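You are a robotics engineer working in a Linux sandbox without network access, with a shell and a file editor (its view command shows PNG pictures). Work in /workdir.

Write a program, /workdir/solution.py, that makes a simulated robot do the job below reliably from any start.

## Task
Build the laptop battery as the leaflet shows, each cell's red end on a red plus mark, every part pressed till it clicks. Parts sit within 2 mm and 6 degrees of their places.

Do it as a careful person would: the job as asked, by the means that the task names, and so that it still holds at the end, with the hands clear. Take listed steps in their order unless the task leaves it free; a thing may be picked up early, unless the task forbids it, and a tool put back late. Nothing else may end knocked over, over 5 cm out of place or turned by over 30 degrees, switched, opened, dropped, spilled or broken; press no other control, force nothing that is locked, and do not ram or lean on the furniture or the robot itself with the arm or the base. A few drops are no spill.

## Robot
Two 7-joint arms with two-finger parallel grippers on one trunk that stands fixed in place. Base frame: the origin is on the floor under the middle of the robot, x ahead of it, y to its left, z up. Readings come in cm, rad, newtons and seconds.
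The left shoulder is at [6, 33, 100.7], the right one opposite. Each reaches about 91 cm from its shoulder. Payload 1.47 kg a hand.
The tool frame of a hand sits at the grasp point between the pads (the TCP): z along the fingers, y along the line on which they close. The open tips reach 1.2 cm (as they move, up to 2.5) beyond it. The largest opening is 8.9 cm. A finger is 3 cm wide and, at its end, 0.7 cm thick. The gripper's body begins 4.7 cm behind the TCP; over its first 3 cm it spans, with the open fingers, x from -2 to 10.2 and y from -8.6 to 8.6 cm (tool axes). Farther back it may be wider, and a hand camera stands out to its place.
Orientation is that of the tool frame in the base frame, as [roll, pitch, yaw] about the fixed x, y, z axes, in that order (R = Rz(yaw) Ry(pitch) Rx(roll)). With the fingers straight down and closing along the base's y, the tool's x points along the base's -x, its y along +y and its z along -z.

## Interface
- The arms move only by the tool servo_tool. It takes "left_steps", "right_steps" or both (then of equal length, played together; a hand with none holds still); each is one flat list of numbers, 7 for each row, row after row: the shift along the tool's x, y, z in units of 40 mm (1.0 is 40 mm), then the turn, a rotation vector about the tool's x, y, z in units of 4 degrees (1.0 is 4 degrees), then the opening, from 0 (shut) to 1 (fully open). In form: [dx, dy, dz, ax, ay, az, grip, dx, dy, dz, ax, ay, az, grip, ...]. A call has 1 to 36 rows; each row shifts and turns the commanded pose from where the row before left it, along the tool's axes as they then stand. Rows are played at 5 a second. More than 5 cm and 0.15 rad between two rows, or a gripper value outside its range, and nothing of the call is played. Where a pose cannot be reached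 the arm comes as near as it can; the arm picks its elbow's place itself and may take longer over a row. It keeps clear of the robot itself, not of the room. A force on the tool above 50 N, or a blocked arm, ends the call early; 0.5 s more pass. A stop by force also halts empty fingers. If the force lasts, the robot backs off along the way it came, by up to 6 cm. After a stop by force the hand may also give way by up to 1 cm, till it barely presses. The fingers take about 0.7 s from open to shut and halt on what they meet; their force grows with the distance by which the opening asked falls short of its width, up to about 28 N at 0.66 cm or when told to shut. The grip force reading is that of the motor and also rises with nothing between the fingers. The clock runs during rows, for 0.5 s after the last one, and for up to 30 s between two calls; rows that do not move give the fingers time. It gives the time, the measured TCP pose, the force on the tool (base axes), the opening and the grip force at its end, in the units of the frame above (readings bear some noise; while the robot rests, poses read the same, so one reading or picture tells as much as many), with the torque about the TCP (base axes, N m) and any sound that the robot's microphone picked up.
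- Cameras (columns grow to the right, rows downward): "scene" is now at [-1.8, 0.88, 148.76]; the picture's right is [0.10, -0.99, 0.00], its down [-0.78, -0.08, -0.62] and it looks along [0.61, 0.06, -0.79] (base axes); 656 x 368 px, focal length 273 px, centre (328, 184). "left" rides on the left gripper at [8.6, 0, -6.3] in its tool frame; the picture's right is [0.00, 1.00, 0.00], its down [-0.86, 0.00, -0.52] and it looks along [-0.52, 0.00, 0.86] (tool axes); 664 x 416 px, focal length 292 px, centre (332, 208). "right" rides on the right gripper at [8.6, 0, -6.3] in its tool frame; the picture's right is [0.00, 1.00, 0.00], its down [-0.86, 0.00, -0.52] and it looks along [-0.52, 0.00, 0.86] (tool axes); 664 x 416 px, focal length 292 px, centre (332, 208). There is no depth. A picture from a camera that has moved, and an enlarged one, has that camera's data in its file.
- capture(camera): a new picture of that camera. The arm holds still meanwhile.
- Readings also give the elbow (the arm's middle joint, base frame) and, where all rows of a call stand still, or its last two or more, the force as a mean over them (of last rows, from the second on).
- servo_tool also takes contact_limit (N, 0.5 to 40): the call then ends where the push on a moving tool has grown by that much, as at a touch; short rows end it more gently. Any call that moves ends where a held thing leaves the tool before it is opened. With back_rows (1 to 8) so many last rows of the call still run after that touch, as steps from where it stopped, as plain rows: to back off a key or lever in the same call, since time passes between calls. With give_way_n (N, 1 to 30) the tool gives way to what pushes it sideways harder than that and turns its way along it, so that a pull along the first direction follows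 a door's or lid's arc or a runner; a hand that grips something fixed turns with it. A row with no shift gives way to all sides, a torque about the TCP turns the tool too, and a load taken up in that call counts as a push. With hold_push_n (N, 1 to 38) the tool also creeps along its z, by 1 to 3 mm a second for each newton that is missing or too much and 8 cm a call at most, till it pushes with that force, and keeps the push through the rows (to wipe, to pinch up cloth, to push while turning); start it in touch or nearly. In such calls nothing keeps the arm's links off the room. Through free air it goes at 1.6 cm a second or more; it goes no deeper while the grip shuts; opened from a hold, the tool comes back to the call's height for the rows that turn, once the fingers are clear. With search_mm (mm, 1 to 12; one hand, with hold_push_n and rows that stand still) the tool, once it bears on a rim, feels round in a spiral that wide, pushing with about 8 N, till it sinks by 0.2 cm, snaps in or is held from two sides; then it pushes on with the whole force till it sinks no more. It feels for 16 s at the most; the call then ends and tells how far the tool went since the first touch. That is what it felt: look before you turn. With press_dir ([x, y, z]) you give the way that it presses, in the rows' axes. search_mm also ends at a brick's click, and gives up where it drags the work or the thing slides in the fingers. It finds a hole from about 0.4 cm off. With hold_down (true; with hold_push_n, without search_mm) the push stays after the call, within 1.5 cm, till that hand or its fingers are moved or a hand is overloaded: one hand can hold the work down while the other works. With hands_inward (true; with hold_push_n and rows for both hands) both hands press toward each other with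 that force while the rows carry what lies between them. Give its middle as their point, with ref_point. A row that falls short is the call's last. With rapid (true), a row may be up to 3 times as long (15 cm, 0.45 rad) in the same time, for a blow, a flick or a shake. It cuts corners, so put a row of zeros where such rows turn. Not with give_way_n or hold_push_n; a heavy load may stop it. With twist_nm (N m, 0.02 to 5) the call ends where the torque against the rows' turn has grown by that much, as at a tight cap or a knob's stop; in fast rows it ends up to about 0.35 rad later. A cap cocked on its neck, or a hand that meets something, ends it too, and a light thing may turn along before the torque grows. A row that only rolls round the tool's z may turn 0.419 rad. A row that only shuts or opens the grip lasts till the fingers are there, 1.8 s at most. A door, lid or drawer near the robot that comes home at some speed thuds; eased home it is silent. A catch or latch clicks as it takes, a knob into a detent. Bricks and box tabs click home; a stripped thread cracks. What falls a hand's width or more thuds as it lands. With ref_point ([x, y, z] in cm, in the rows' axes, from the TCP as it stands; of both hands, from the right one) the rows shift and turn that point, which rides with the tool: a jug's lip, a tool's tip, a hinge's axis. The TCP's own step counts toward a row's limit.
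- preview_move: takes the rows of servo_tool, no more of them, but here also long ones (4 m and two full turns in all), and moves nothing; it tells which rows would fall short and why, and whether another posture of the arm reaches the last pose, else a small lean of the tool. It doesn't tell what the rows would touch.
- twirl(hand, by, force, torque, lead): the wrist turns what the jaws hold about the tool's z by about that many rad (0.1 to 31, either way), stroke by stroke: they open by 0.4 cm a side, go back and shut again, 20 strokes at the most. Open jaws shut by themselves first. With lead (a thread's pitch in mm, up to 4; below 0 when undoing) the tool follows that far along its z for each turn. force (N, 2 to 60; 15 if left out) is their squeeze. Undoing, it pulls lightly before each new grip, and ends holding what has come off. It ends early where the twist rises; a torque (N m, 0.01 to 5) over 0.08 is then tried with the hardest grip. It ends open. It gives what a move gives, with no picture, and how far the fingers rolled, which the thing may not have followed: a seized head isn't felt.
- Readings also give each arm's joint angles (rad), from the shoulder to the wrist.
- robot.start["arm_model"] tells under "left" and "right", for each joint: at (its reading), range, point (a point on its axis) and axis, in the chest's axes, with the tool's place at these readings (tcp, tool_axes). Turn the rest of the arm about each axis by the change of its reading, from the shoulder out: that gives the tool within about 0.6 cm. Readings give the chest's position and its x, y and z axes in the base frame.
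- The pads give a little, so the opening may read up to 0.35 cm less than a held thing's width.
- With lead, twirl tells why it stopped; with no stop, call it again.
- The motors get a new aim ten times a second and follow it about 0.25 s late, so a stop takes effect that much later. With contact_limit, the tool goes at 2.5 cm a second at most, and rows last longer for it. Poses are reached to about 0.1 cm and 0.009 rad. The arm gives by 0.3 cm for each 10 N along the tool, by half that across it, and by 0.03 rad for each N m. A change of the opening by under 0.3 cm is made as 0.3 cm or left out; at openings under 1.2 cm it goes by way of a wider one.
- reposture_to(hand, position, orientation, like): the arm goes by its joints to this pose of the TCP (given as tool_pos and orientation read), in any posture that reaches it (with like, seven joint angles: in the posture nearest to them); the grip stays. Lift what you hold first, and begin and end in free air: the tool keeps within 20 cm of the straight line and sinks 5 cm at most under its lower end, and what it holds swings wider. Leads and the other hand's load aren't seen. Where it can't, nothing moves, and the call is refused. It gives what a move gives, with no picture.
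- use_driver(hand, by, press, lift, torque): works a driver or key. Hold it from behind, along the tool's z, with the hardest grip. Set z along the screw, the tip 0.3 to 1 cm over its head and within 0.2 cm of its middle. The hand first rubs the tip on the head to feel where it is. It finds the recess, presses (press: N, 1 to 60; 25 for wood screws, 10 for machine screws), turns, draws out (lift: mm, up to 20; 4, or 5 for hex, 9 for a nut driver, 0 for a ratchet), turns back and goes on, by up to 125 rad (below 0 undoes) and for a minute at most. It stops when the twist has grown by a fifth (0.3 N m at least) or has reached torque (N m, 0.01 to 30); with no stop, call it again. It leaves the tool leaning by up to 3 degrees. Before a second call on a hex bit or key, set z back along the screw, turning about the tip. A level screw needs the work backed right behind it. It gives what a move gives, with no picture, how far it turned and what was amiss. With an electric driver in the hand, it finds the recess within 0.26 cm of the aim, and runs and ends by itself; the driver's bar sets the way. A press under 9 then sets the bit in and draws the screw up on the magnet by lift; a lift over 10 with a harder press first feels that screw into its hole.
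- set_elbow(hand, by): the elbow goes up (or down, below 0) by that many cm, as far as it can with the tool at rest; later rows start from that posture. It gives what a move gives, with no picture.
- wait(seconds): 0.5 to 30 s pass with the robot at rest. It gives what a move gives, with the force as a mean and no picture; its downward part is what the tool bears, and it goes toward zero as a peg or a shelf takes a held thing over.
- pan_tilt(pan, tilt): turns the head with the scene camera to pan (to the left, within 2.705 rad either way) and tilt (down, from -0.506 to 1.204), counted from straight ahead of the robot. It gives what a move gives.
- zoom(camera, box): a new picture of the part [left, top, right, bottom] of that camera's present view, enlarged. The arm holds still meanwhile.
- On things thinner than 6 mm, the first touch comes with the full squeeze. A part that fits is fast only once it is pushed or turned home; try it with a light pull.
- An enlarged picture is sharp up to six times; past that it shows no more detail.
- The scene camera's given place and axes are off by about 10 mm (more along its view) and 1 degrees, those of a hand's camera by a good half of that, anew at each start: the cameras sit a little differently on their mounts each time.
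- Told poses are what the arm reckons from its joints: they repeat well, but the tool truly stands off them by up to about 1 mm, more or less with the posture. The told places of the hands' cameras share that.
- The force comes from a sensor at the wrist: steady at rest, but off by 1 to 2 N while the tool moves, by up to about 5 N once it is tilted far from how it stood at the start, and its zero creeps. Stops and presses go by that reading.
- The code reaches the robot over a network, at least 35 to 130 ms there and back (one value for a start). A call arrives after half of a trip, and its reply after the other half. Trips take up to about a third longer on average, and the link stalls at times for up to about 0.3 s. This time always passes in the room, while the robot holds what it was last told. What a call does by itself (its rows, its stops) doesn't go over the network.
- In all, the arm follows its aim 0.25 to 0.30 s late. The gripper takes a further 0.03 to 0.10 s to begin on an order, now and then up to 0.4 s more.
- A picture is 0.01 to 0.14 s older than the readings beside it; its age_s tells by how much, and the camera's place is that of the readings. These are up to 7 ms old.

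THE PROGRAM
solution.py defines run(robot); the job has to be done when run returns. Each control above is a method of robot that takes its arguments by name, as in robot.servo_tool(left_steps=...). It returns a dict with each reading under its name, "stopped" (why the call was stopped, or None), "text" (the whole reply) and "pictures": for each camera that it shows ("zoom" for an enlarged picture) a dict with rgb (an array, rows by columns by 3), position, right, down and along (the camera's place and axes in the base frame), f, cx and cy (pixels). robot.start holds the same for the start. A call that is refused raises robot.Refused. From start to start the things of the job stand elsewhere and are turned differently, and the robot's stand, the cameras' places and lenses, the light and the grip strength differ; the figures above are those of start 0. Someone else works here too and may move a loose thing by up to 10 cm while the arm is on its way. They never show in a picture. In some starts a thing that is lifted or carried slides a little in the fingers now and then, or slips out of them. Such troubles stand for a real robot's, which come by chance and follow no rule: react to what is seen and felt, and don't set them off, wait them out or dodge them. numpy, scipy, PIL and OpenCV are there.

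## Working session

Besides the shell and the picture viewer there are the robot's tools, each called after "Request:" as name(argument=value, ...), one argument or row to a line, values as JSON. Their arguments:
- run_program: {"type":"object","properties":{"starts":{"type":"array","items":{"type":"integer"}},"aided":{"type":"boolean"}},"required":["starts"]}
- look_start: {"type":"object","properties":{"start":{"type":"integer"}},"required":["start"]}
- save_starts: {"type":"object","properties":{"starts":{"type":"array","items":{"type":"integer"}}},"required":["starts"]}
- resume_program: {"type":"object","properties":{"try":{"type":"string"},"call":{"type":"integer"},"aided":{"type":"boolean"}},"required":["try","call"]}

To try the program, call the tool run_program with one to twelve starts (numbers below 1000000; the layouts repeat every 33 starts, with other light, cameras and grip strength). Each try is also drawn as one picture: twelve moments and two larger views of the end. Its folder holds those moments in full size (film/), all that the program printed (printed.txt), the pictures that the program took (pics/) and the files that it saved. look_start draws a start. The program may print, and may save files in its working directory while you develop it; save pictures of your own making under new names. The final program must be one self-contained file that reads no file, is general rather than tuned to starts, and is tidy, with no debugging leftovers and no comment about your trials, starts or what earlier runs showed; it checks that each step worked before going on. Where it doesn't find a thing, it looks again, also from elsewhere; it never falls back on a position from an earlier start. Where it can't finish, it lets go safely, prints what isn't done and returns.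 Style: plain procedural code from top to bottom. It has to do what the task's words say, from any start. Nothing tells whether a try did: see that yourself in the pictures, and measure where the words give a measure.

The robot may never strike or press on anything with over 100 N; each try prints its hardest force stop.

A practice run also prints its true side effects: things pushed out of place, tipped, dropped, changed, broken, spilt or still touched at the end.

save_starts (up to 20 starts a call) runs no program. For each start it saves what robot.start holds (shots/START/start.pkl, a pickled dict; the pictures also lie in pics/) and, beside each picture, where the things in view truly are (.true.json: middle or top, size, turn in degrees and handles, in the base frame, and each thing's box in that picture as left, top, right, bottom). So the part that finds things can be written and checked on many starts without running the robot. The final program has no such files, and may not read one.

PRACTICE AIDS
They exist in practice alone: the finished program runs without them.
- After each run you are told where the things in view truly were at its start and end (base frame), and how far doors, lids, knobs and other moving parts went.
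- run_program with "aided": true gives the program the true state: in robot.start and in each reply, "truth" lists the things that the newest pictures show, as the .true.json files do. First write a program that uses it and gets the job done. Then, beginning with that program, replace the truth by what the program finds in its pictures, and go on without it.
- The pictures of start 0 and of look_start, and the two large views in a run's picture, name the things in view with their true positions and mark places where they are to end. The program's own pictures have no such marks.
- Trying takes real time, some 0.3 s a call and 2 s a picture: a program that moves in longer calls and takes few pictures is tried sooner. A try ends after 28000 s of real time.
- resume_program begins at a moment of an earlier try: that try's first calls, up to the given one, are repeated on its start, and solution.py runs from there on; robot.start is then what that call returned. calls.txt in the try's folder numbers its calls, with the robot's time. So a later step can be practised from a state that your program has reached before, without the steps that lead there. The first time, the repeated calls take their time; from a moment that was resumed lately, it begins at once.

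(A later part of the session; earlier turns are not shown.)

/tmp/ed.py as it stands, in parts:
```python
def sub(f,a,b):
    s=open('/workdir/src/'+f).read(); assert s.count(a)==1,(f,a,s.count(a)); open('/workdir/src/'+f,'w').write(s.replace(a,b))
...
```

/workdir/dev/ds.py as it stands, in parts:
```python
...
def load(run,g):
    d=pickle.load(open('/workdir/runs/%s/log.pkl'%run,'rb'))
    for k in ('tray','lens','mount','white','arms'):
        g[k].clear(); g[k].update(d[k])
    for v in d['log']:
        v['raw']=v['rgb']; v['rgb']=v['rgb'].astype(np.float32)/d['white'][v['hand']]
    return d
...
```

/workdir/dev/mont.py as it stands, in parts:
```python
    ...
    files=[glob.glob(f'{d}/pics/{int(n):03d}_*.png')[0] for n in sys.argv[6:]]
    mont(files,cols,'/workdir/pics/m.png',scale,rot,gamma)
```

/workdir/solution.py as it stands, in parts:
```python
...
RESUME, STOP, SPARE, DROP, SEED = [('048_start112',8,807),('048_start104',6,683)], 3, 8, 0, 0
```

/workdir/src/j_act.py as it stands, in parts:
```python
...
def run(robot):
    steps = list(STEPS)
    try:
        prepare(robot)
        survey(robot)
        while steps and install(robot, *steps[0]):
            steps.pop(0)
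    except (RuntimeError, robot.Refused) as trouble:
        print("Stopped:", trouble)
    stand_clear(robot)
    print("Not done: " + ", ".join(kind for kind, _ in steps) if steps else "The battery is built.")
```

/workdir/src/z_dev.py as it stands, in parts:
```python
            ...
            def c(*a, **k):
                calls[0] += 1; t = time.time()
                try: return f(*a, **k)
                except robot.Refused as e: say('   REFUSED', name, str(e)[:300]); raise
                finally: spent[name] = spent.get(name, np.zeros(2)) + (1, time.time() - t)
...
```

```bash
cd /tmp && cat > e50.py <<'EOF'
from ed import *
sub('j_act.py','''            steps.pop(0)
    except (RuntimeError, robot.Refused) as trouble:''','''            steps.pop(0)
    except (RuntimeError, ValueError, cv2.error, robot.Refused) as trouble:''')
EOF
python3 e50.py && cd /workdir && cat > mk.sh <<'EOF'
#!/bin/sh
# mk.sh [dev [RESUME [STOP [SPARE]]]]
cd /workdir/src
python3 -c "
parts='a_head b_arm c_cam d_travel e_cal f_see g_map h_look i_plan j_act'.split()
open('../solution.py','w').write('\n\n\n'.join(open(p+'.py').read().strip('\n') for p in parts)+'\n')"
if [ -n "$1" ]; then cat z_dev.py >> ../solution.py; echo "RESUME, STOP, SPARE, DROP, SEED = ${2:-None}, ${3:-99}, ${4:-5}, ${5:-0}, ${6:-0}" >> ../solution.py; fi
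python3 -m py_compile ../solution.py && wc -l ../solution.py
EOF
./mk.sh && python3 - <<'EOF'
import re
s=open('/workdir/solution.py').read()
print(max(map(len,s.split('\n'))), [w for w in ('truth','pickle','open(','TEST','debug','start0','runs/') if w in s], s.count('\n\n\n\n'))
print([ (i+1,l) for i,l in enumerate(s.split('\n')) if len(l)>118])
print([l for l in s.split('\n') if 'print(' in l])
EOF
python3 -m pyflakes solution.py 2>&1 | head; cp -r src /tmp/src_051; cp solution.py /tmp/solution_051.py
```

```text
1579 ../solution.py
121 [] 0
[(1174, '    shifts = {"lid": (0, 1.8, 3.7), "board": (0, 0.7, 1.05, 1.4, 2.1), "cell": (0, 0.9, 1.8)}.get(kind, (0, 0.5, 1, 1.7))')]
['            print("Stopped:", trouble)', '        print("Stopped:", trouble)', '    print("Not done: " + ", ".join(kind for kind, _ in steps) if steps else "The battery is built.")']
python3.13: No module named pyflakes
```

```bash
cd /tmp && cat > e51.py <<'EOF'
from ed import *
sub('i_plan.py','''    shifts = {"lid": (0, 1.8, 3.7), "board": (0, 0.7, 1.05, 1.4, 2.1), "cell": (0, 0.9, 1.8)}.get(kind, (0, 0.5, 1, 1.7))
''','''    long_shifts = {"lid": (0, 1.8, 3.7), "board": (0, 0.7, 1.05, 1.4, 2.1), "cell": (0, 0.9, 1.8)}
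    shifts = long_shifts.get(kind, (0, 0.5, 1, 1.7))
''')
EOF
python3 e51.py && cd /workdir && ./mk.sh && rm -rf /tmp/src_051 && cp -r src /tmp/src_051 && cp solution.py /tmp/solution_051.py && tail -15 solution.py && md5sum solution.py
```

```text
1580 ../solution.py
        except (RuntimeError, robot.Refused) as trouble:
            print("Stopped:", trouble)


def run(robot):
    steps = list(STEPS)
    try:
        prepare(robot)
        survey(robot)
        while steps and install(robot, *steps[0]):
            steps.pop(0)
    except (RuntimeError, ValueError, cv2.error, robot.Refused) as trouble:
        print("Stopped:", trouble)
    stand_clear(robot)
    print("Not done: " + ", ".join(kind for kind, _ in steps) if steps else "The battery is built.")
9eff37d520f83866aeed6ad17defc097  solution.py
```

Request:
run_program(
  starts=[20,21,22,23,24,25,26,27,28,29],
  aided=false,
)

```text
start 20: the program ran to its end; ended at 982 s after 669 calls; force stops 0; side effects: none; picture: runs/051_start20/film.png
truly, at the start (base frame, cm): control board middle [42.0, 14.0, 75.9], turned -90.0 degrees; yellow contact block middle [60.5, -3.2, 75.6], turned 57.0 degrees; battery cell middle [51.3, 33.4, 75.7], turned -180.0 degrees; battery cell middle [51.1, -15.4, 75.7], turned -158.0 degrees; battery cell middle [40.2, 31.7, 75.7], turned -116.0 degrees; battery cell middle [39.1, -11.9, 75.7], turned 58.0 degrees; battery cell middle [57.9, 28.0, 75.7], turned 32.0 degrees; battery cell middle [44.0, 2.0, 75.7], turned -65.0 degrees; battery lid middle [61.7, 12.0, 75.9], turned -90.0 degrees; grey battery foot middle [41.5, 43.2, 75.3], turned 165.0 degrees; grey battery foot middle [39.2, -3.3, 75.3], turned -115.0 degrees; battery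 shell middle [51.5, 12.0, 75.6], turned -90.0 degrees; battery work board middle [49.5, 12.0, 74.7], turned -90.0 degrees; battery leaflet middle [77.9, 20.8, 87.3], turned -88.0 degrees; purple cloth middle [72.5, 66.1, 75.4], its own corners [[60.7, 71.1, 75.2], [63.0, 60.2, 74.1], [77.6, 56.2, 74.1], [81.4, 77.1, 74.1]], 34% lying open
truly, at the end (base frame, cm): yellow contact block middle [51.6, 1.5, 75.9], turned -90.0 degrees; battery lid middle [51.6, 12.0, 77.1], turned -90.0 degrees; grey battery foot middle [51.6, 20.6, 77.8], turned 90.0 degrees; grey battery foot middle [51.6, 3.4, 77.8], turned -90.0 degrees; battery work board middle [49.5, 12.0, 74.7], turned -90.0 degrees; battery shell middle [51.6, 12.0, 75.6], turned -90.0 degrees
The battery is built.

start 21: the program ran to its end; ended at 951 s after 656 calls; force stops 0; side effects: none; picture: runs/051_start21/film.png
truly, at the start (base frame, cm): control board middle [57.0, 9.0, 75.9], turned -90.0 degrees; yellow contact block middle [47.1, 1.5, 75.3], turned 51.0 degrees; battery cell middle [50.2, 16.8, 75.7], turned -127.0 degrees; battery cell middle [74.6, -19.3, 75.7], turned -95.0 degrees; battery cell middle [52.1, 26.1, 75.7], turned -43.0 degrees; battery cell middle [51.2, -12.3, 75.7], turned -83.0 degrees; battery cell middle [58.1, 19.3, 75.7], turned 25.0 degrees; battery cell middle [50.0, 8.1, 75.7], turned -81.0 degrees; battery lid middle [76.7, 7.0, 75.9], turned -90.0 degrees; grey battery foot middle [78.5, 25.4, 75.3], turned -154.0 degrees; grey battery foot middle [55.6, -18.8, 75.3], turned 83.0 degrees; battery work board middle [64.5, 7.0, 74.7], turned -90.0 degrees
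truly, at the end (base frame, cm): yellow contact block middle [66.6, -3.6, 75.9], turned -90.0 degrees; battery lid middle [66.6, 6.9, 77.1], turned -90.0 degrees; grey battery foot middle [66.6, -1.7, 77.8], turned -90.0 degrees; grey battery foot middle [66.6, 15.5, 77.8], turned 90.0 degrees
The battery is built.

start 22: the program ran to its end; ended at 1030 s after 725 calls; force stops 0; side effects: none; picture: runs/051_start22/film.png
truly, at the start (base frame, cm): control board middle [57.0, -1.0, 75.9], turned -90.0 degrees; yellow contact block middle [75.3, -30.7, 75.6], turned -112.0 degrees; battery cell middle [64.9, 26.9, 75.7], turned -38.0 degrees; battery cell middle [52.5, -29.1, 75.7], turned 149.0 degrees; battery cell middle [77.4, 21.9, 75.7], turned 116.0 degrees; battery cell middle [48.9, -13.8, 75.7], turned 158.0 degrees; battery cell middle [53.6, 15.7, 75.7], turned -94.0 degrees; battery cell middle [64.3, -33.2, 75.7], turned 36.0 degrees; battery lid middle [76.7, -3.0, 75.9], turned -90.0 degrees; grey battery foot middle [58.9, 23.4, 75.3], turned -39.0 degrees; grey battery foot middle [49.2, -4.4, 75.3], turned -65.0 degrees; battery work board middle [64.5, -3.0, 74.7], turned -90.0 degrees; battery shell middle [66.5, -3.0, 75.6], turned -90.0 degrees
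truly, at the end (base frame, cm): yellow contact block middle [66.6, -13.4, 75.9], turned -90.0 degrees; battery lid middle [66.6, -2.9, 77.1], turned -90.0 degrees; grey battery foot middle [66.6, 5.7, 77.8], turned -90.0 degrees; grey battery foot middle [66.6, -11.5, 77.8], turned -90.0 degrees
The battery is built.

start 23: the program ran to its end; ended at 1027 s after 705 calls; force stops 0; side effects: none; picture: runs/051_start23/film.png
truly, at the start (base frame, cm): control board middle [42.0, -1.0, 75.9], turned -90.0 degrees; yellow contact block middle [38.9, -18.7, 75.6], turned -80.0 degrees; battery cell middle [35.5, 17.5, 75.7], turned -163.0 degrees; battery cell middle [57.8, -29.9, 75.7], turned 106.0 degrees; battery cell middle [52.0, 30.5, 75.7], turned 98.0 degrees; battery cell middle [37.6, -2.9, 75.7], turned -82.0 degrees; battery cell middle [49.5, 12.4, 75.7], turned 2.0 degrees; battery cell middle [63.9, -24.0, 75.7], turned -99.0 degrees; battery lid middle [61.7, -3.0, 75.9], turned -90.0 degrees; grey battery foot middle [61.3, 17.5, 75.3], turned 170.0 degrees; grey battery foot middle [37.4, -14.5, 75.3], turned -83.0 degrees; battery shell middle [51.5, -3.0, 75.6], turned -90.0 degrees; battery work board middle [49.5, -3.0, 74.7], turned -90.0 degrees; battery leaflet middle [82.7, -4.2, 87.3], turned -76.0 degrees
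truly, at the end (base frame, cm): yellow contact block middle [51.6, -13.5, 75.9], turned -90.0 degrees; battery lid middle [51.5, -3.0, 77.2], turned -90.0 degrees; grey battery foot middle [51.5, -11.6, 77.9], turned 90.0 degrees; grey battery foot middle [51.5, 5.6, 77.9], turned -90.0 degrees; battery work board middle [49.5, -3.0, 74.7], turned -90.0 degrees; battery shell middle [51.6, -3.0, 75.6], turned -90.0 degrees
The battery is built.

start 24: the program ran to its end; ended at 1120 s after 758 calls; force stops 0; side effects: none; picture: runs/051_start24/film.png
truly, at the start (base frame, cm): control board middle [47.0, 4.0, 75.9], turned -90.0 degrees; yellow contact block middle [41.6, 0.9, 75.6], turned 53.0 degrees; battery cell middle [64.4, 30.1, 75.7], turned 169.0 degrees; battery cell middle [42.9, -23.5, 75.7], turned -151.0 degrees; battery cell middle [49.5, 30.3, 75.7], turned 29.0 degrees; battery cell middle [47.6, -18.8, 75.7], turned 155.0 degrees; battery cell middle [47.9, 15.6, 75.7], turned 78.0 degrees; battery cell middle [40.4, -9.3, 75.7], turned 76.0 degrees; battery lid middle [65.9, -1.8, 75.9], turned 93.0 degrees; grey battery foot middle [42.9, 16.5, 75.3], turned -124.0 degrees; grey battery foot middle [47.6, -10.5, 75.3], turned 49.0 degrees; battery work board middle [54.5, 2.0, 74.7], turned -90.0 degrees; battery shell middle [56.5, 2.0, 75.6], turned -90.0 degrees
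truly, at the end (base frame, cm): yellow contact block middle [56.6, -8.5, 75.9], turned -90.0 degrees; battery lid middle [56.6, 2.0, 77.1], turned -90.0 degrees; grey battery foot middle [56.6, 10.6, 77.8], turned -90.0 degrees; grey battery foot middle [56.6, -6.6, 77.8], turned 90.0 degrees; battery work board middle [54.5, 2.0, 74.7], turned -90.0 degrees
The battery is built.

start 25: the program ran to its end; ended at 1002 s after 699 calls; force stops 0; side effects: none; picture: runs/051_start25/film.png
truly, at the start (base frame, cm): control board middle [57.0, 9.0, 75.9], turned -90.0 degrees; yellow contact block middle [48.1, -6.1, 75.6], turned 111.0 degrees; battery cell middle [55.1, 22.1, 75.7], turned -23.0 degrees; battery cell middle [78.0, -21.8, 75.7], turned -132.0 degrees; battery cell middle [52.8, 32.6, 75.7], turned -10.0 degrees; battery cell middle [57.7, -6.6, 75.7], turned -176.0 degrees; battery cell middle [77.7, 31.2, 75.7], turned -22.0 degrees; battery cell middle [72.5, -14.4, 75.7], turned 141.0 degrees; battery lid middle [76.7, 7.0, 75.9], turned -90.0 degrees; grey battery foot middle [64.2, 21.0, 75.3], turned 136.0 degrees; grey battery foot middle [70.0, -8.2, 75.3], turned 70.0 degrees; battery work board middle [64.5, 7.0, 74.7], turned -90.0 degrees; battery shell middle [66.5, 7.0, 75.6], turned -90.0 degrees
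truly, at the end (base frame, cm): yellow contact block middle [66.6, -3.5, 75.9], turned -90.0 degrees; battery lid middle [66.6, 7.0, 77.1], turned -90.0 degrees; grey battery foot middle [66.6, 15.6, 77.8], turned 90.0 degrees; grey battery foot middle [66.6, -1.6, 77.8], turned 89.0 degrees
The battery is built.

start 26: the program ran to its end; ended at 1098 s after 736 calls; force stops 0; side effects: none; picture: runs/051_start26/film.png
truly, at the start (base frame, cm): control board middle [42.0, -1.0, 75.9], turned -90.0 degrees; yellow contact block middle [56.4, -29.9, 75.6], turned -136.0 degrees; battery cell middle [61.0, 15.1, 75.7], turned 15.0 degrees; battery cell middle [61.3, -24.4, 75.7], turned -26.0 degrees; battery cell middle [44.1, 22.6, 75.7], turned 136.0 degrees; battery cell middle [33.4, -8.2, 75.7], turned 117.0 degrees; battery cell middle [36.3, 10.8, 75.7], turned -36.0 degrees; battery cell middle [40.9, -26.1, 75.7], turned -170.0 degrees; battery lid middle [61.7, -3.0, 75.9], turned -90.0 degrees; grey battery foot middle [47.4, 11.6, 75.3], turned -76.0 degrees; grey battery foot middle [54.5, -17.3, 75.3], turned 24.0 degrees; battery shell middle [51.5, -3.0, 75.6], turned -90.0 degrees; battery work board middle [49.5, -3.0, 74.7], turned -90.0 degrees
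truly, at the end (base frame, cm): yellow contact block middle [51.6, -13.5, 75.9], turned -89.0 degrees; battery lid middle [51.6, -3.0, 77.1], turned -90.0 degrees; grey battery foot middle [51.6, 5.6, 77.8], turned -90.0 degrees; grey battery foot middle [51.6, -11.6, 77.8], turned 90.0 degrees; battery work board middle [49.5, -3.0, 74.7], turned -90.0 degrees; battery shell middle [51.6, -3.0, 75.6], turned -90.0 degrees
The battery is built.

start 27: the program ran to its end; ended at 1032 s after 719 calls; force stops 0; side effects: none; picture: runs/051_start27/film.png
truly, at the start (base frame, cm): control board middle [47.0, 4.0, 75.9], turned -90.0 degrees; yellow contact block middle [52.6, -27.5, 75.6], turned 110.0 degrees; battery cell middle [44.3, 14.8, 75.7], turned 47.0 degrees; battery cell middle [60.5, -24.6, 75.7], turned 113.0 degrees; battery cell middle [44.8, 23.6, 75.7], turned -4.0 degrees; battery cell middle [68.6, -26.2, 75.7], turned 83.0 degrees; battery cell middle [61.1, 36.0, 75.7], turned -176.0 degrees; battery cell middle [42.1, -9.8, 75.7], turned 78.0 degrees; battery lid middle [66.7, 2.0, 75.9], turned -90.0 degrees; grey battery foot middle [68.4, 23.2, 75.3], turned 92.0 degrees; grey battery foot middle [51.9, -19.2, 75.3], turned -71.0 degrees; battery work board middle [54.5, 2.0, 74.7], turned -90.0 degrees; battery shell middle [56.5, 2.0, 75.6], turned -90.0 degrees; battery leaflet middle [84.0, -5.8, 87.3], turned -94.0 degrees
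truly, at the end (base frame, cm): yellow contact block middle [56.6, -8.5, 75.9], turned -90.0 degrees; battery lid middle [56.6, 2.0, 77.1], turned -90.0 degrees; grey battery foot middle [56.6, -6.6, 77.8], turned 90.0 degrees; grey battery foot middle [56.6, 10.6, 77.8], turned -90.0 degrees; battery work board middle [54.5, 2.0, 74.7], turned -90.0 degrees
The battery is built.

start 28: the program ran to its end; ended at 1019 s after 716 calls; force stops 0; side effects: none; picture: runs/051_start28/film.png
truly, at the start (base frame, cm): control board middle [52.0, 4.0, 75.9], turned -90.0 degrees; yellow contact block middle [46.8, 0.8, 75.6], turned -78.0 degrees; battery cell middle [67.1, 29.7, 75.7], turned 149.0 degrees; battery cell middle [58.4, -19.8, 75.7], turned -92.0 degrees; battery cell middle [73.3, 17.4, 75.7], turned 31.0 degrees; battery cell middle [43.5, -8.6, 75.7], turned -63.0 degrees; battery cell middle [56.2, 27.9, 75.7], turned 76.0 degrees; battery cell middle [72.7, -23.7, 75.7], turned -129.0 degrees; battery lid middle [71.7, 2.0, 75.9], turned -90.0 degrees; grey battery foot middle [45.1, 19.8, 75.3], turned -54.0 degrees; grey battery foot middle [57.9, -28.0, 75.3], turned -15.0 degrees; battery work board middle [59.5, 2.0, 74.7], turned -90.0 degrees; battery shell middle [61.5, 2.0, 75.6], turned -90.0 degrees
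truly, at the end (base frame, cm): yellow contact block middle [61.6, -8.4, 75.9], turned -90.0 degrees; battery lid middle [61.6, 2.1, 77.1], turned -90.0 degrees; grey battery foot middle [61.6, 10.7, 77.8], turned -90.0 degrees; grey battery foot middle [61.6, -6.5, 77.8], turned -90.0 degrees
The battery is built.

start 29: the program ran to its end; ended at 1082 s after 759 calls; force stops 0; side effects: none; picture: runs/051_start29/film.png
truly, at the start (base frame, cm): control board middle [47.0, -6.0, 75.9], turned -90.0 degrees; yellow contact block middle [63.9, -35.2, 75.6], turned 18.0 degrees; battery cell middle [69.2, 17.6, 75.7], turned 98.0 degrees; battery cell middle [54.9, -33.9, 75.7], turned 148.0 degrees; battery cell middle [43.8, 9.8, 75.7], turned 147.0 degrees; battery cell middle [42.6, -15.2, 75.7], turned -89.0 degrees; battery cell middle [59.6, 21.8, 75.7], turned -94.0 degrees; battery cell middle [42.5, -35.2, 75.7], turned -165.0 degrees; battery lid middle [66.7, -8.0, 75.9], turned -90.0 degrees; grey battery foot middle [40.3, -3.0, 75.3], turned 42.0 degrees; grey battery foot middle [46.8, -20.9, 75.3], turned -86.0 degrees; battery work board middle [54.5, -8.0, 74.7], turned -90.0 degrees; battery shell middle [56.5, -8.0, 75.6], turned -90.0 degrees
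truly, at the end (base frame, cm): yellow contact block middle [56.6, -18.5, 75.9], turned -91.0 degrees; battery lid middle [56.5, -8.0, 77.2], turned -90.0 degrees; grey battery foot middle [56.5, -16.6, 77.9], turned 90.0 degrees; grey battery foot middle [56.5, 0.6, 77.9], turned -90.0 degrees; battery work board middle [54.5, -8.0, 74.7], turned -90.0 degrees; battery shell middle [56.6, -8.0, 75.6], turned -90.0 degrees
The battery is built.
```

```bash
cd /workdir && ls runs/051_start20 runs/051_start20/film && ls runs/051_start20/pics | wc -l && ls runs/051_start20/pics | tail -50 | tr '\n' ' '; cat runs/051_start20/printed.txt; head -3 runs/051_start20/calls.txt; cat runs/051_start20/pics/$(ls runs/051_start20/pics | grep json | tail -1)
```

```text
runs/051_start20:
calls.txt
film
film.png
pics
printed.txt
solution.py

runs/051_start20/film:
00_0s.png
01_41s.png
02_76s.png
03_114s.png
04_165s.png
05_234s.png
06_329s.png
07_453s.png
08_626s.png
09_740s.png
10_870s.png
11_982s.png
214
549_zoom.json 549_zoom.png 553_zoom.json 553_zoom.png 557_left.json 557_left.png 559_zoom.json 559_zoom.png 562_zoom.json 562_zoom.png 566_zoom.json 566_zoom.png 575_zoom.json 575_zoom.png 611_zoom.json 611_zoom.png 614_zoom.json 614_zoom.png 619_left.json 619_left.png 621_zoom.json 621_zoom.png 624_zoom.json 624_zoom.png 627_zoom.json 627_zoom.png 631_zoom.json 631_zoom.png 640_zoom.json 640_zoom.png 665_zoom.json 665_zoom.png 668_zoom.json 668_zoom.png 673_right.json 673_right.png 675_zoom.json 675_zoom.png 678_zoom.json 678_zoom.png 681_zoom.json 681_zoom.png 686_zoom.json 686_zoom.png 695_zoom.json 695_zoom.png 720_zoom.json 720_zoom.png 724_zoom.json 724_zoom.png The battery is built.
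1 3.7 s reposture_to
2 7.2 s reposture_to
3 10.2 s reposture_to
{"position": [41.79, 3.37, 97.56], "right": [-0.0022, 1.0, -0.0015], "down": [0.8965, 0.0026, 0.443], "along": [0.443, -0.0003, -0.8965], "f": 1400.1, "cx": 356.0, "cy": 245.9, "age_s": 0.044}
```

View /workdir/runs/051_start24/film.png

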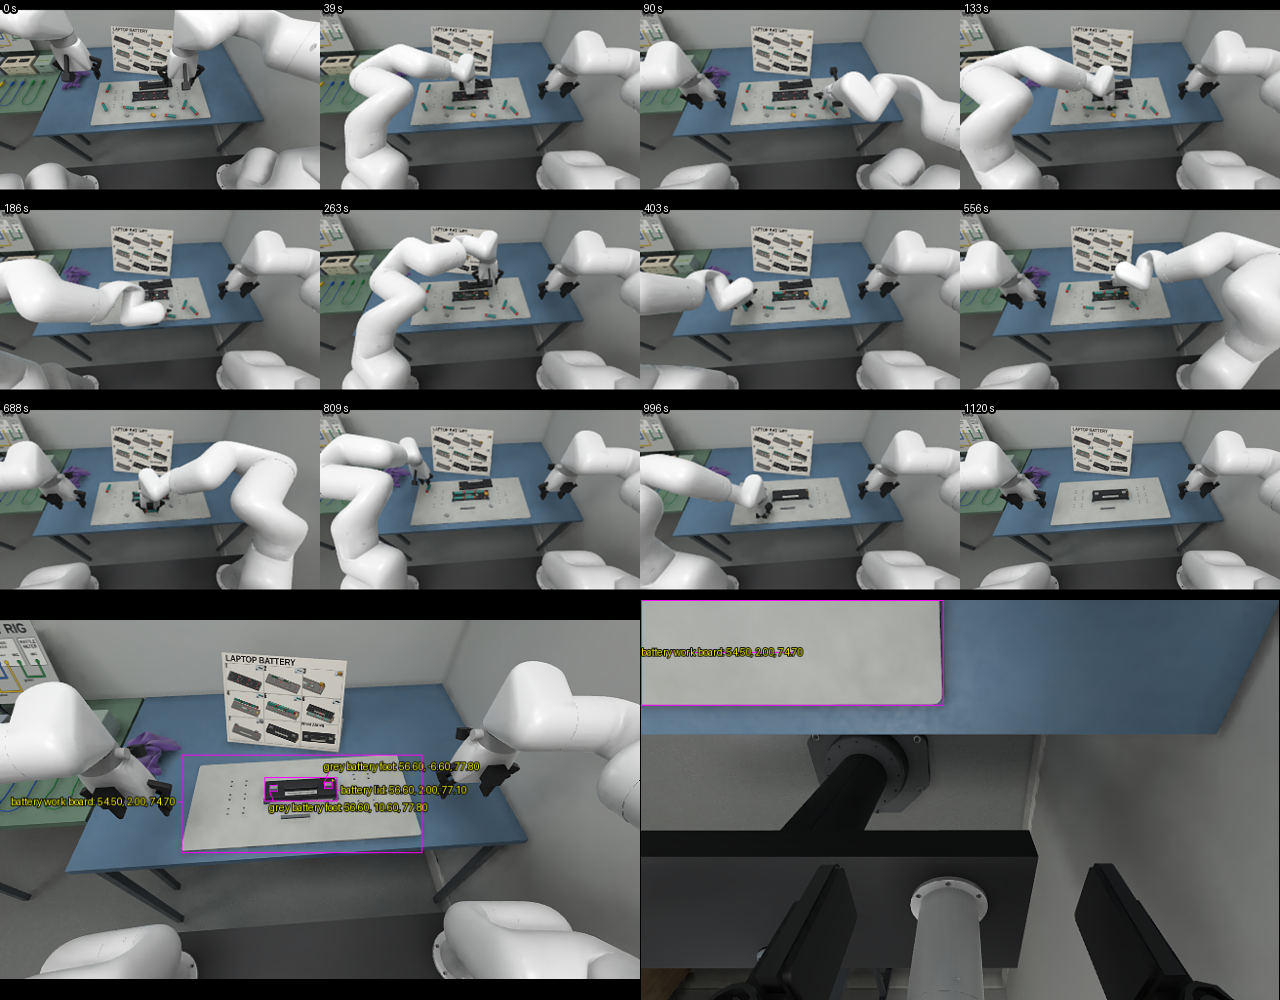

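```bash
cd /workdir && cat > dev/verify.py <<'EOF'
import sys, glob, json, numpy as np, cv2
T = {20:(51.5,12),21:(66.5,7),22:(66.5,-3),23:(51.5,-3),24:(56.5,2),25:(66.5,7),26:(51.5,-3),27:(56.5,2),28:(61.5,2),29:(56.5,-8)}
T.update(eval(sys.argv[3]) if len(sys.argv) > 3 else {})
def rect(png, xy, z, px=16):
    j = json.load(open(png[:-4] + '.json')); im = cv2.imread(png)
    ys = xy[1] + 13 - np.arange(26 * px) / px; xs = xy[0] + 4.5 - np.arange(9 * px) / px
    Y, X = np.meshgrid(ys, xs); P = np.dstack([X, Y, np.full(X.shape, z)]) - j['position']
    d = P @ j['along']; u = (P @ j['right']) / d * j['f'] + j['cx']; v = (P @ j['down']) / d * j['f'] + j['cy']
    ok = (u > 0) & (v > 0) & (u < im.shape[1]) & (v < im.shape[0]) & (d > 0)
    return cv2.remap(im, u.astype('f4'), v.astype('f4'), cv2.INTER_LINEAR), ok
rows = []
for s in eval(sys.argv[2]):
    run = glob.glob('runs/%s_start%d' % (sys.argv[1], s))[0]
    pics = [p for p in sorted(glob.glob(run + '/pics/*.png'), key=lambda p: int(p.split('/')[-1].split('_')[0])) if 'scene' not in p]
    best = {}
    for p in pics:
        im, ok = rect(p, T[s], 76.3); b, g, r = np.moveaxis(np.log(im.astype(float) + 5), -1, 0)
        inner = np.zeros(ok.shape, bool); inner[24:-24, 30:-30] = True
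        teal = ((g - r > 0.35) & (b - g > -0.2) & inner & ok).sum(); n = int(p.split('/')[-1].split('_')[0])
        if teal > best.get('full', (0,))[0] and ok[inner].mean() > 0.95: best['full'] = (teal, im, n)
        if 'empty' not in best and 'zoom' in p: best['empty'] = (0, rect(p, T[s], 75.3)[0], n)
    last = None
    for p in pics:
        im, ok = rect(p, T[s], 77.3)
        if ok.mean() > 0.9: last = (0, im, int(p.split('/')[-1].split('_')[0]))
    row = []
    for _, im, n in (best['empty'], best['full'], last):
        im = np.clip(im * (200 / np.percentile(im, 97)), 0, 255).astype('u1').copy()
        cv2.putText(im, '%d:%d' % (s, n), (2, 12), 0, 0.45, (255, 0, 255), 1); row.append(im)
    rows.append(np.hstack(row))
cv2.imwrite('pics/m.png', np.vstack(rows))
EOF
python3 dev/verify.py 051 "range(20,30)"
```

```text
(no output)
```

View /workdir/pics/m.png

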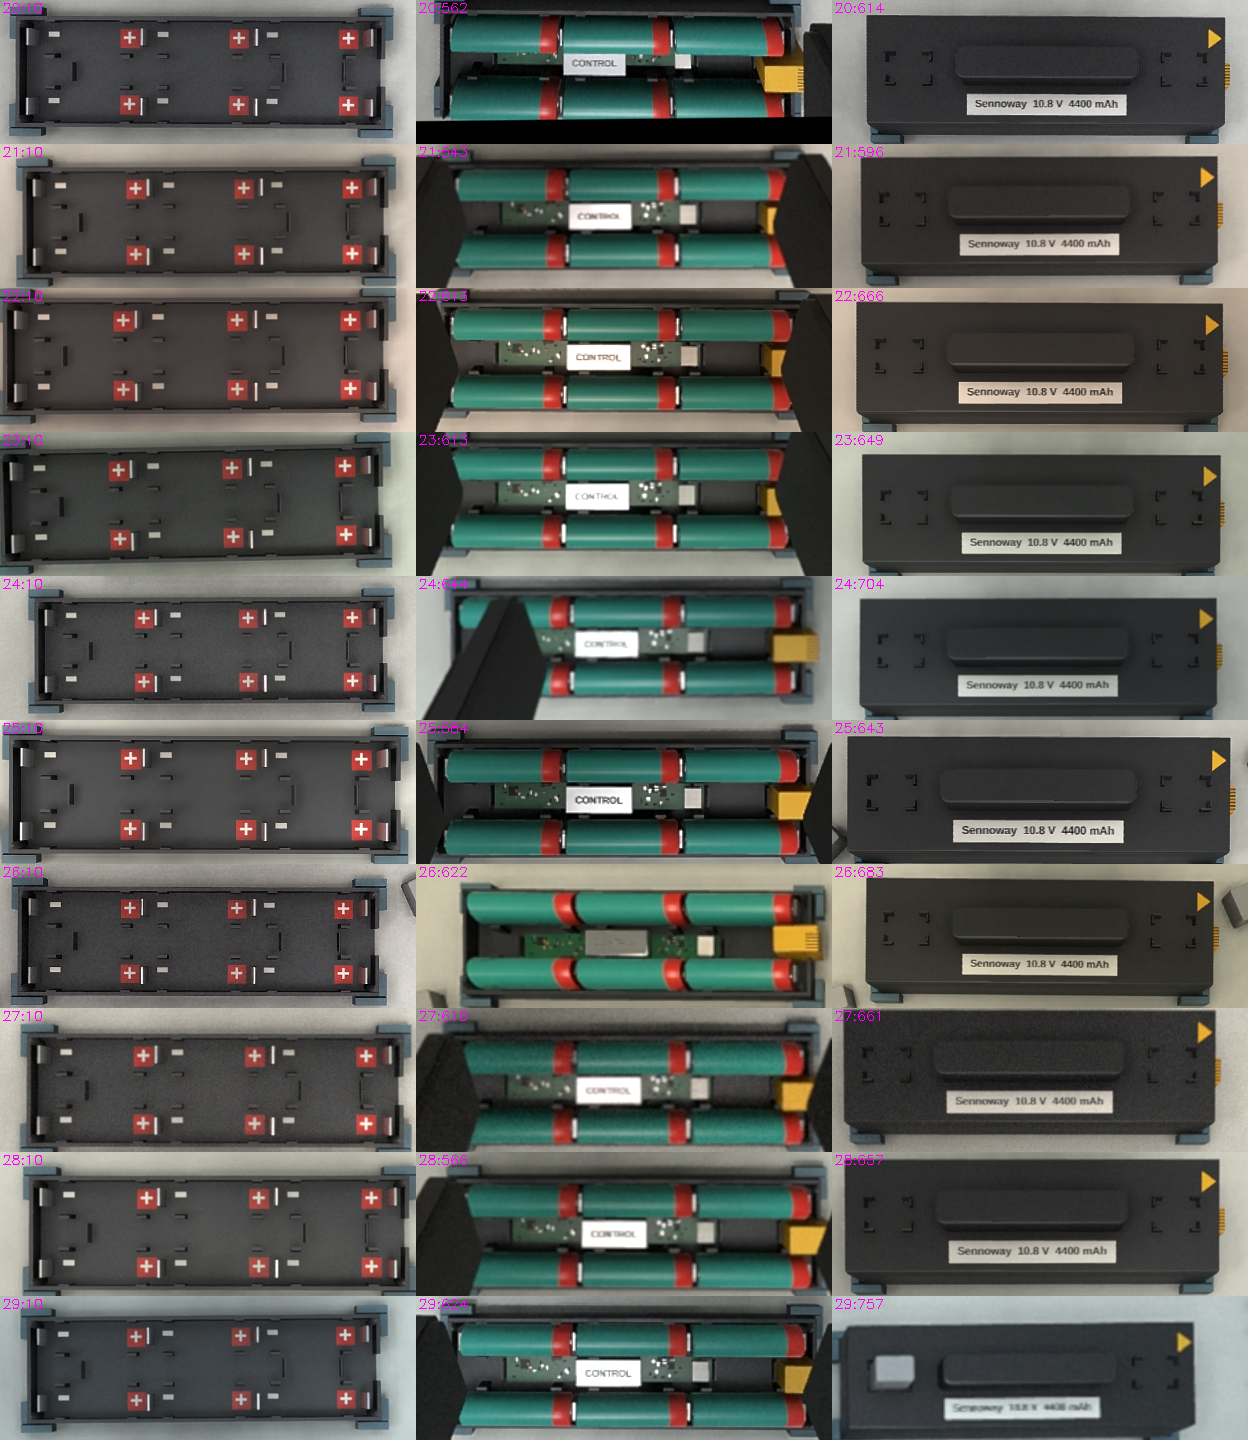

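```bash
cd /workdir && cut -d' ' -f4- runs/051_start2*/calls.txt | sort | uniq -c | sort -rn | head; for s in 20 21 22 23 24 25 26 27 28 29; do echo -n "$s: "; grep -E "capture|zoom" runs/051_start$s/calls.txt | awk '{printf "%s", ($4=="capture")?"C":"z"}'; echo; done
```

```text
   4862 servo_tool
   1187 reposture_to
    885 zoom
    208 capture
20: CzzzzzzzzzzzzzzCCCCCzzzzzzzCzzzzzzzCzzzzzzCzzzCzzzzzzCzzzzzzCzzzzzzCzzzzzzCzzzzzzCzzzzzzCzzzzzzzCzzzzzzz
21: CzzzzzzzzzzzzzzCCCCCzzzzzzzCzzzzzzzCzzzzzzCzzzzzzCzzzzzzCzzzzzzCzzzzzzCzzzzzzCzzzzzzCzzzzzzzCzzzzzzz
22: CzzzzzzzzzzzzzzCCCCCzzzzzzzCzzzzzzzCzzzzzzCzzzzzzCzzzzzzCzzzzzzCzzzzzzCzzzCzzzzzzCzzzzzzCzzzzzzzCzzzzzzz
23: CzzzzzzzzzzzzzzCCCCCzzzzzzzCzzzzzzzCzzzzzzCzzzzzzCzzzCCCCCzzzzzzCzzzzzzCzzzCCCCCCzzzzzzCzzzzzzCzzzzzzCzzzzzzzCzzzzzzz
24: CzzzzzzzzzzzzzzCCCCCzzzzzzzCzzzzzzzCzzzCCCCCzzzzzzCzzzzzzCzzzzzzCzzzzzzCzzzCzzzzzzCzzzzzzCzzzzzzCzzzzzzzCzzzzzzz
25: CzzzzzzzzzzzzzzCCCCCzzzzzzzCzzzzzzzCzzzzzzCzzzzzzCzzzzzzCzzzCzzzzzzCzzzzzzCzzzzzzCzzzzzzCzzzzzzzCzzzzzzz
26: CzzzzzzzzzzzzzzCCCCCzzzzzzzCzzzzzzzCzzzzzzCzzzzzzCzzzzzzCzzzzzzCzzzCCCCCzzzzzzCzzzzzzCzzzCCCCCzzzzzzCzzzzzzzCzzzzzzz
27: CzzzzzzzzzzzzzzCCCCCzzzzzzzCzzzzzzzCzzzzzzCzzzzzzCzzzzzzCzzzzzzCzzzCCCCCzzzzzzCzzzzzzCzzzzzzCzzzzzzzCzzzzzzz
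28: CzzzzzzzzzzzzzzCCCCCzzzzzzzCzzzzzzzCzzzzzzCzzzzzzCzzzzzzCzzzzzzCzzzzzzCzzzzzzCzzzzCzzzzzzCzzzzzzzCzzzzzzz
29: CzzzzzzzzzzzzzzCCCCCzzzzzzzCzzzzzzzCzzzzzzCzzzzzzCzzzzzzCzzzzCzzzzzzCzzzzzzCzzzCCCCCzzzzzzCzzzzzzCzzzzzzzCzzzzCCCCCCzzzzzzz
```

Request:
run_program(
  starts=[30,31,32],
  aided=false,
)

```text
start 30: the program ran to its end; ended at 950 s after 669 calls; force stops 0; side effects: none; picture: runs/052_start30/film.png
truly, at the start (base frame, cm): control board middle [52.0, 4.0, 75.9], turned -90.0 degrees; yellow contact block middle [54.8, -11.7, 75.6], turned 116.0 degrees; battery cell middle [75.7, 23.0, 75.7], turned 126.0 degrees; battery cell middle [55.4, -21.4, 75.7], turned -99.0 degrees; battery cell middle [48.5, 25.2, 75.7], turned -13.0 degrees; battery cell middle [72.7, -17.9, 75.7], turned -5.0 degrees; battery cell middle [61.2, 17.7, 75.7], turned 25.0 degrees; battery cell middle [48.5, -22.3, 75.7], turned 28.0 degrees; battery lid middle [71.7, 2.0, 75.9], turned -90.0 degrees; grey battery foot middle [69.0, 32.7, 75.3], turned -86.0 degrees; grey battery foot middle [51.4, -16.0, 75.3], turned -107.0 degrees; battery work board middle [59.5, 2.0, 74.7], turned -90.0 degrees; battery shell middle [61.5, 2.0, 75.6], turned -90.0 degrees
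truly, at the end (base frame, cm): yellow contact block middle [61.6, -8.5, 75.9], turned -90.0 degrees; battery lid middle [61.5, 2.0, 77.1], turned -90.0 degrees; grey battery foot middle [61.6, -6.6, 77.8], turned -90.0 degrees
The battery is built.

start 31: the program ran to its end; ended at 920 s after 657 calls; force stops 0; side effects: none; picture: runs/052_start31/film.png
truly, at the start (base frame, cm): control board middle [47.0, -6.0, 75.9], turned -90.0 degrees; yellow contact block middle [39.7, -22.4, 75.6], turned -160.0 degrees; battery cell middle [39.5, 5.0, 75.7], turned 45.0 degrees; battery cell middle [49.0, -34.4, 75.7], turned 26.0 degrees; battery cell middle [55.4, 18.9, 75.7], turned -92.0 degrees; battery cell middle [57.7, -38.1, 75.7], turned 112.0 degrees; battery cell middle [65.3, 6.0, 75.7], turned -53.0 degrees; battery cell middle [40.7, -26.4, 75.7], turned -168.0 degrees; battery lid middle [69.8, -18.4, 75.9], turned 90.0 degrees; grey battery foot middle [46.3, 16.6, 75.3], turned 115.0 degrees; grey battery foot middle [56.7, -22.0, 75.3], turned -152.0 degrees; battery work board middle [54.5, -8.0, 74.7], turned -90.0 degrees; battery shell middle [56.5, -8.0, 75.6], turned -90.0 degrees
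truly, at the end (base frame, cm): yellow contact block middle [56.6, -18.5, 75.9], turned -90.0 degrees; battery lid middle [56.6, -8.0, 77.1], turned -90.0 degrees; grey battery foot middle [56.6, 0.6, 77.8], turned 90.0 degrees; grey battery foot middle [56.6, -16.6, 77.8], turned -90.0 degrees; battery work board middle [54.5, -8.0, 74.7], turned -90.0 degrees; battery shell middle [56.6, -8.0, 75.6], turned -90.0 degrees
The battery is built.

start 32: the program ran to its end; ended at 935 s after 657 calls; force stops 0; side effects: none; picture: runs/052_start32/film.png
truly, at the start (base frame, cm): control board middle [47.0, 14.0, 75.9], turned -90.0 degrees; yellow contact block middle [61.1, -16.3, 75.6], turned 25.0 degrees; battery cell middle [60.5, 45.3, 75.7], turned 10.0 degrees; battery cell middle [41.7, 9.2, 75.7], turned 30.0 degrees; battery cell middle [44.3, 34.7, 75.7], turned -118.0 degrees; battery cell middle [62.9, -2.2, 75.7], turned 9.0 degrees; battery cell middle [69.5, 34.5, 75.7], turned -150.0 degrees; battery cell middle [39.1, -2.7, 75.7], turned 58.0 degrees; battery lid middle [66.7, 12.0, 75.9], turned -90.0 degrees; grey battery foot middle [68.5, 29.7, 75.3], turned -161.0 degrees; grey battery foot middle [67.8, -14.5, 75.3], turned -176.0 degrees; battery shell middle [56.5, 12.0, 75.6], turned -90.0 degrees; battery work board middle [54.5, 12.0, 74.7], turned -90.0 degrees; battery leaflet middle [85.5, 7.5, 87.3], turned -90.0 degrees
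truly, at the end (base frame, cm): yellow contact block middle [56.6, 1.5, 75.9], turned -90.0 degrees; battery lid middle [56.6, 12.0, 77.1], turned -90.0 degrees; grey battery foot middle [56.6, 20.6, 77.8], turned -90.0 degrees; grey battery foot middle [56.6, 3.4, 77.8], turned -90.0 degrees; battery work board middle [54.5, 12.0, 74.7], turned -90.0 degrees; battery shell middle [56.6, 12.0, 75.6], turned -90.0 degrees
The battery is built.
```

View /workdir/runs/052_start30/film.png

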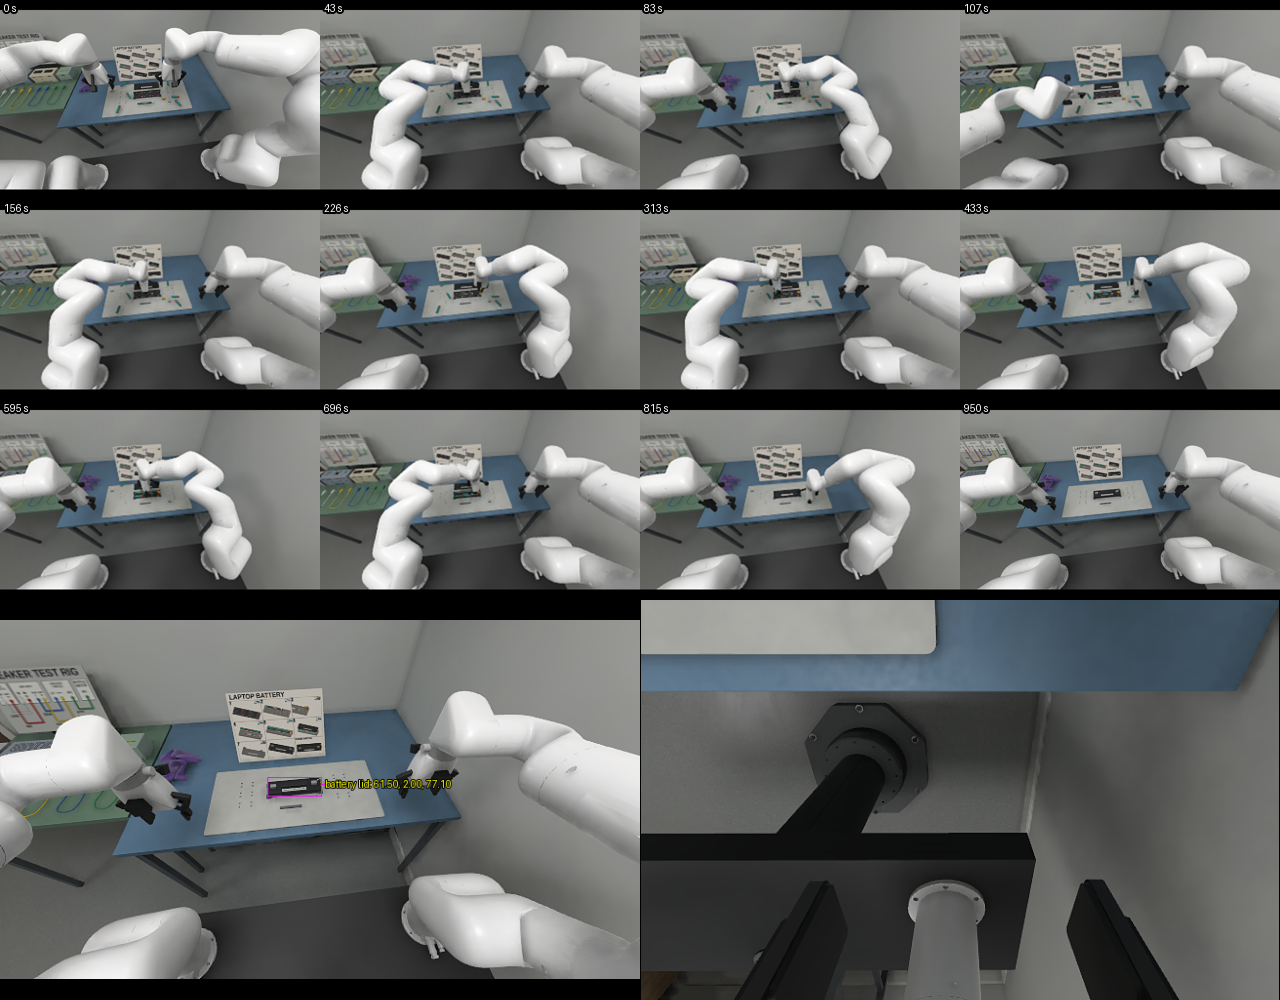

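```bash
cd /workdir && for s in 30 31 32; do echo -n "$s: "; grep -E "capture|zoom" runs/052_start$s/calls.txt | awk '{printf "%s", ($4=="capture")?"C":"z"}'; echo; done
python3 dev/verify.py 052 "range(30,33)" "{30:(61.5,2),31:(56.5,-8),32:(56.5,12)}"
cat > dev/resurvey.py <<'EOF'
import glob, json, re, numpy as np, cv2
rows = []
for s in range(20, 33):
    run = glob.glob('runs/05[12]_start%d' % s)[0]
    pics = sorted((p for p in glob.glob(run + '/pics/*.png') if not p.split('/')[-1].startswith('000')), key=lambda p: int(p.split('/')[-1].split('_')[0]))
    kinds = ''.join('z' if 'zoom' in p else 'C' for p in pics)
    calls = [l.split() for l in open(run + '/calls.txt')]
    shots = [i for i, c in enumerate(calls) if c[3] in ('zoom', 'capture')]
    for m in list(re.finditer('C{4,}', kinds))[1:]:
        a, b = m.start(), m.end()
        print(s, 'calls', calls[shots[a - 1]][0], calls[shots[a]][0], ' '.join('%s%.1f' % (c[3][0], float(c[1]) - float(p[1])) for p, c in zip(calls[shots[a - 1]:], calls[shots[a - 1] + 1:shots[a] + 1])))
        row = [cv2.resize(cv2.imread(pics[k]), (320, 200)) for k in (a - 1, b - 1, b, b + 1)]
        cv2.putText(row[0], '%d' % s, (2, 16), 0, 0.6, (255, 0, 255), 2); rows.append(np.hstack(row))
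cv2.imwrite('pics/m2.png', np.vstack(rows))
EOF
python3 dev/resurvey.py
```

```text
30: CzzzzzzzzzzzzzzCCCCCzzzzzzzCzzzzzzzCzzzzzzCzzzzzzCzzzzzzCzzzzzzCzzzzzzCzzzzzzCzzzzzzCzzzzzzzCzzzzzzz
31: CzzzzzzzzzzzzzzCCCCCzzzzzzzCzzzzzzzCzzzzzzCzzzzzzCzzzzzzCzzzzzzCzzzzzzCzzzzzzCzzzzzzCzzzzzzzCzzzzzzz
32: CzzzzzzzzzzzzzzCCCCCzzzzzzzCzzzzzzzCzzzzzzCzzzzzzCzzzzzzCzzzzzzCzzzzzzCzzzzzzCzzzzzzCzzzzzzzCzzzzzzz
23 calls 290 299 s0.9 s3.4 s1.0 s1.8 s1.3 s1.4 r1.9 s0.8 c0.1
23 calls 435 439 s1.2 r4.8 s0.8 c0.1
24 calls 201 210 s0.8 s3.4 s1.0 s1.8 s2.3 s1.4 r3.2 s0.8 c0.0
26 calls 418 431 s1.0 s3.4 s1.1 s1.4 s1.8 s1.7 s1.6 s1.7 r1.0 s1.5 r2.7 s0.8 c0.1
26 calls 555 566 s0.9 s3.4 s1.1 s2.3 s1.4 s1.5 r0.9 s1.6 r2.7 s0.9 c0.1
27 calls 424 436 s0.8 s3.5 s0.9 s1.8 s1.9 s1.7 s1.8 s1.9 s1.4 r1.9 s0.9 c0.1
29 calls 493 503 s1.0 s3.4 s1.0 s1.8 s2.0 s1.8 s1.4 r1.9 s0.8 c0.1
29 calls 677 686 s0.9 s3.4 s1.2 s1.0 s2.0 s1.2 r2.8 s0.8 c0.1
```

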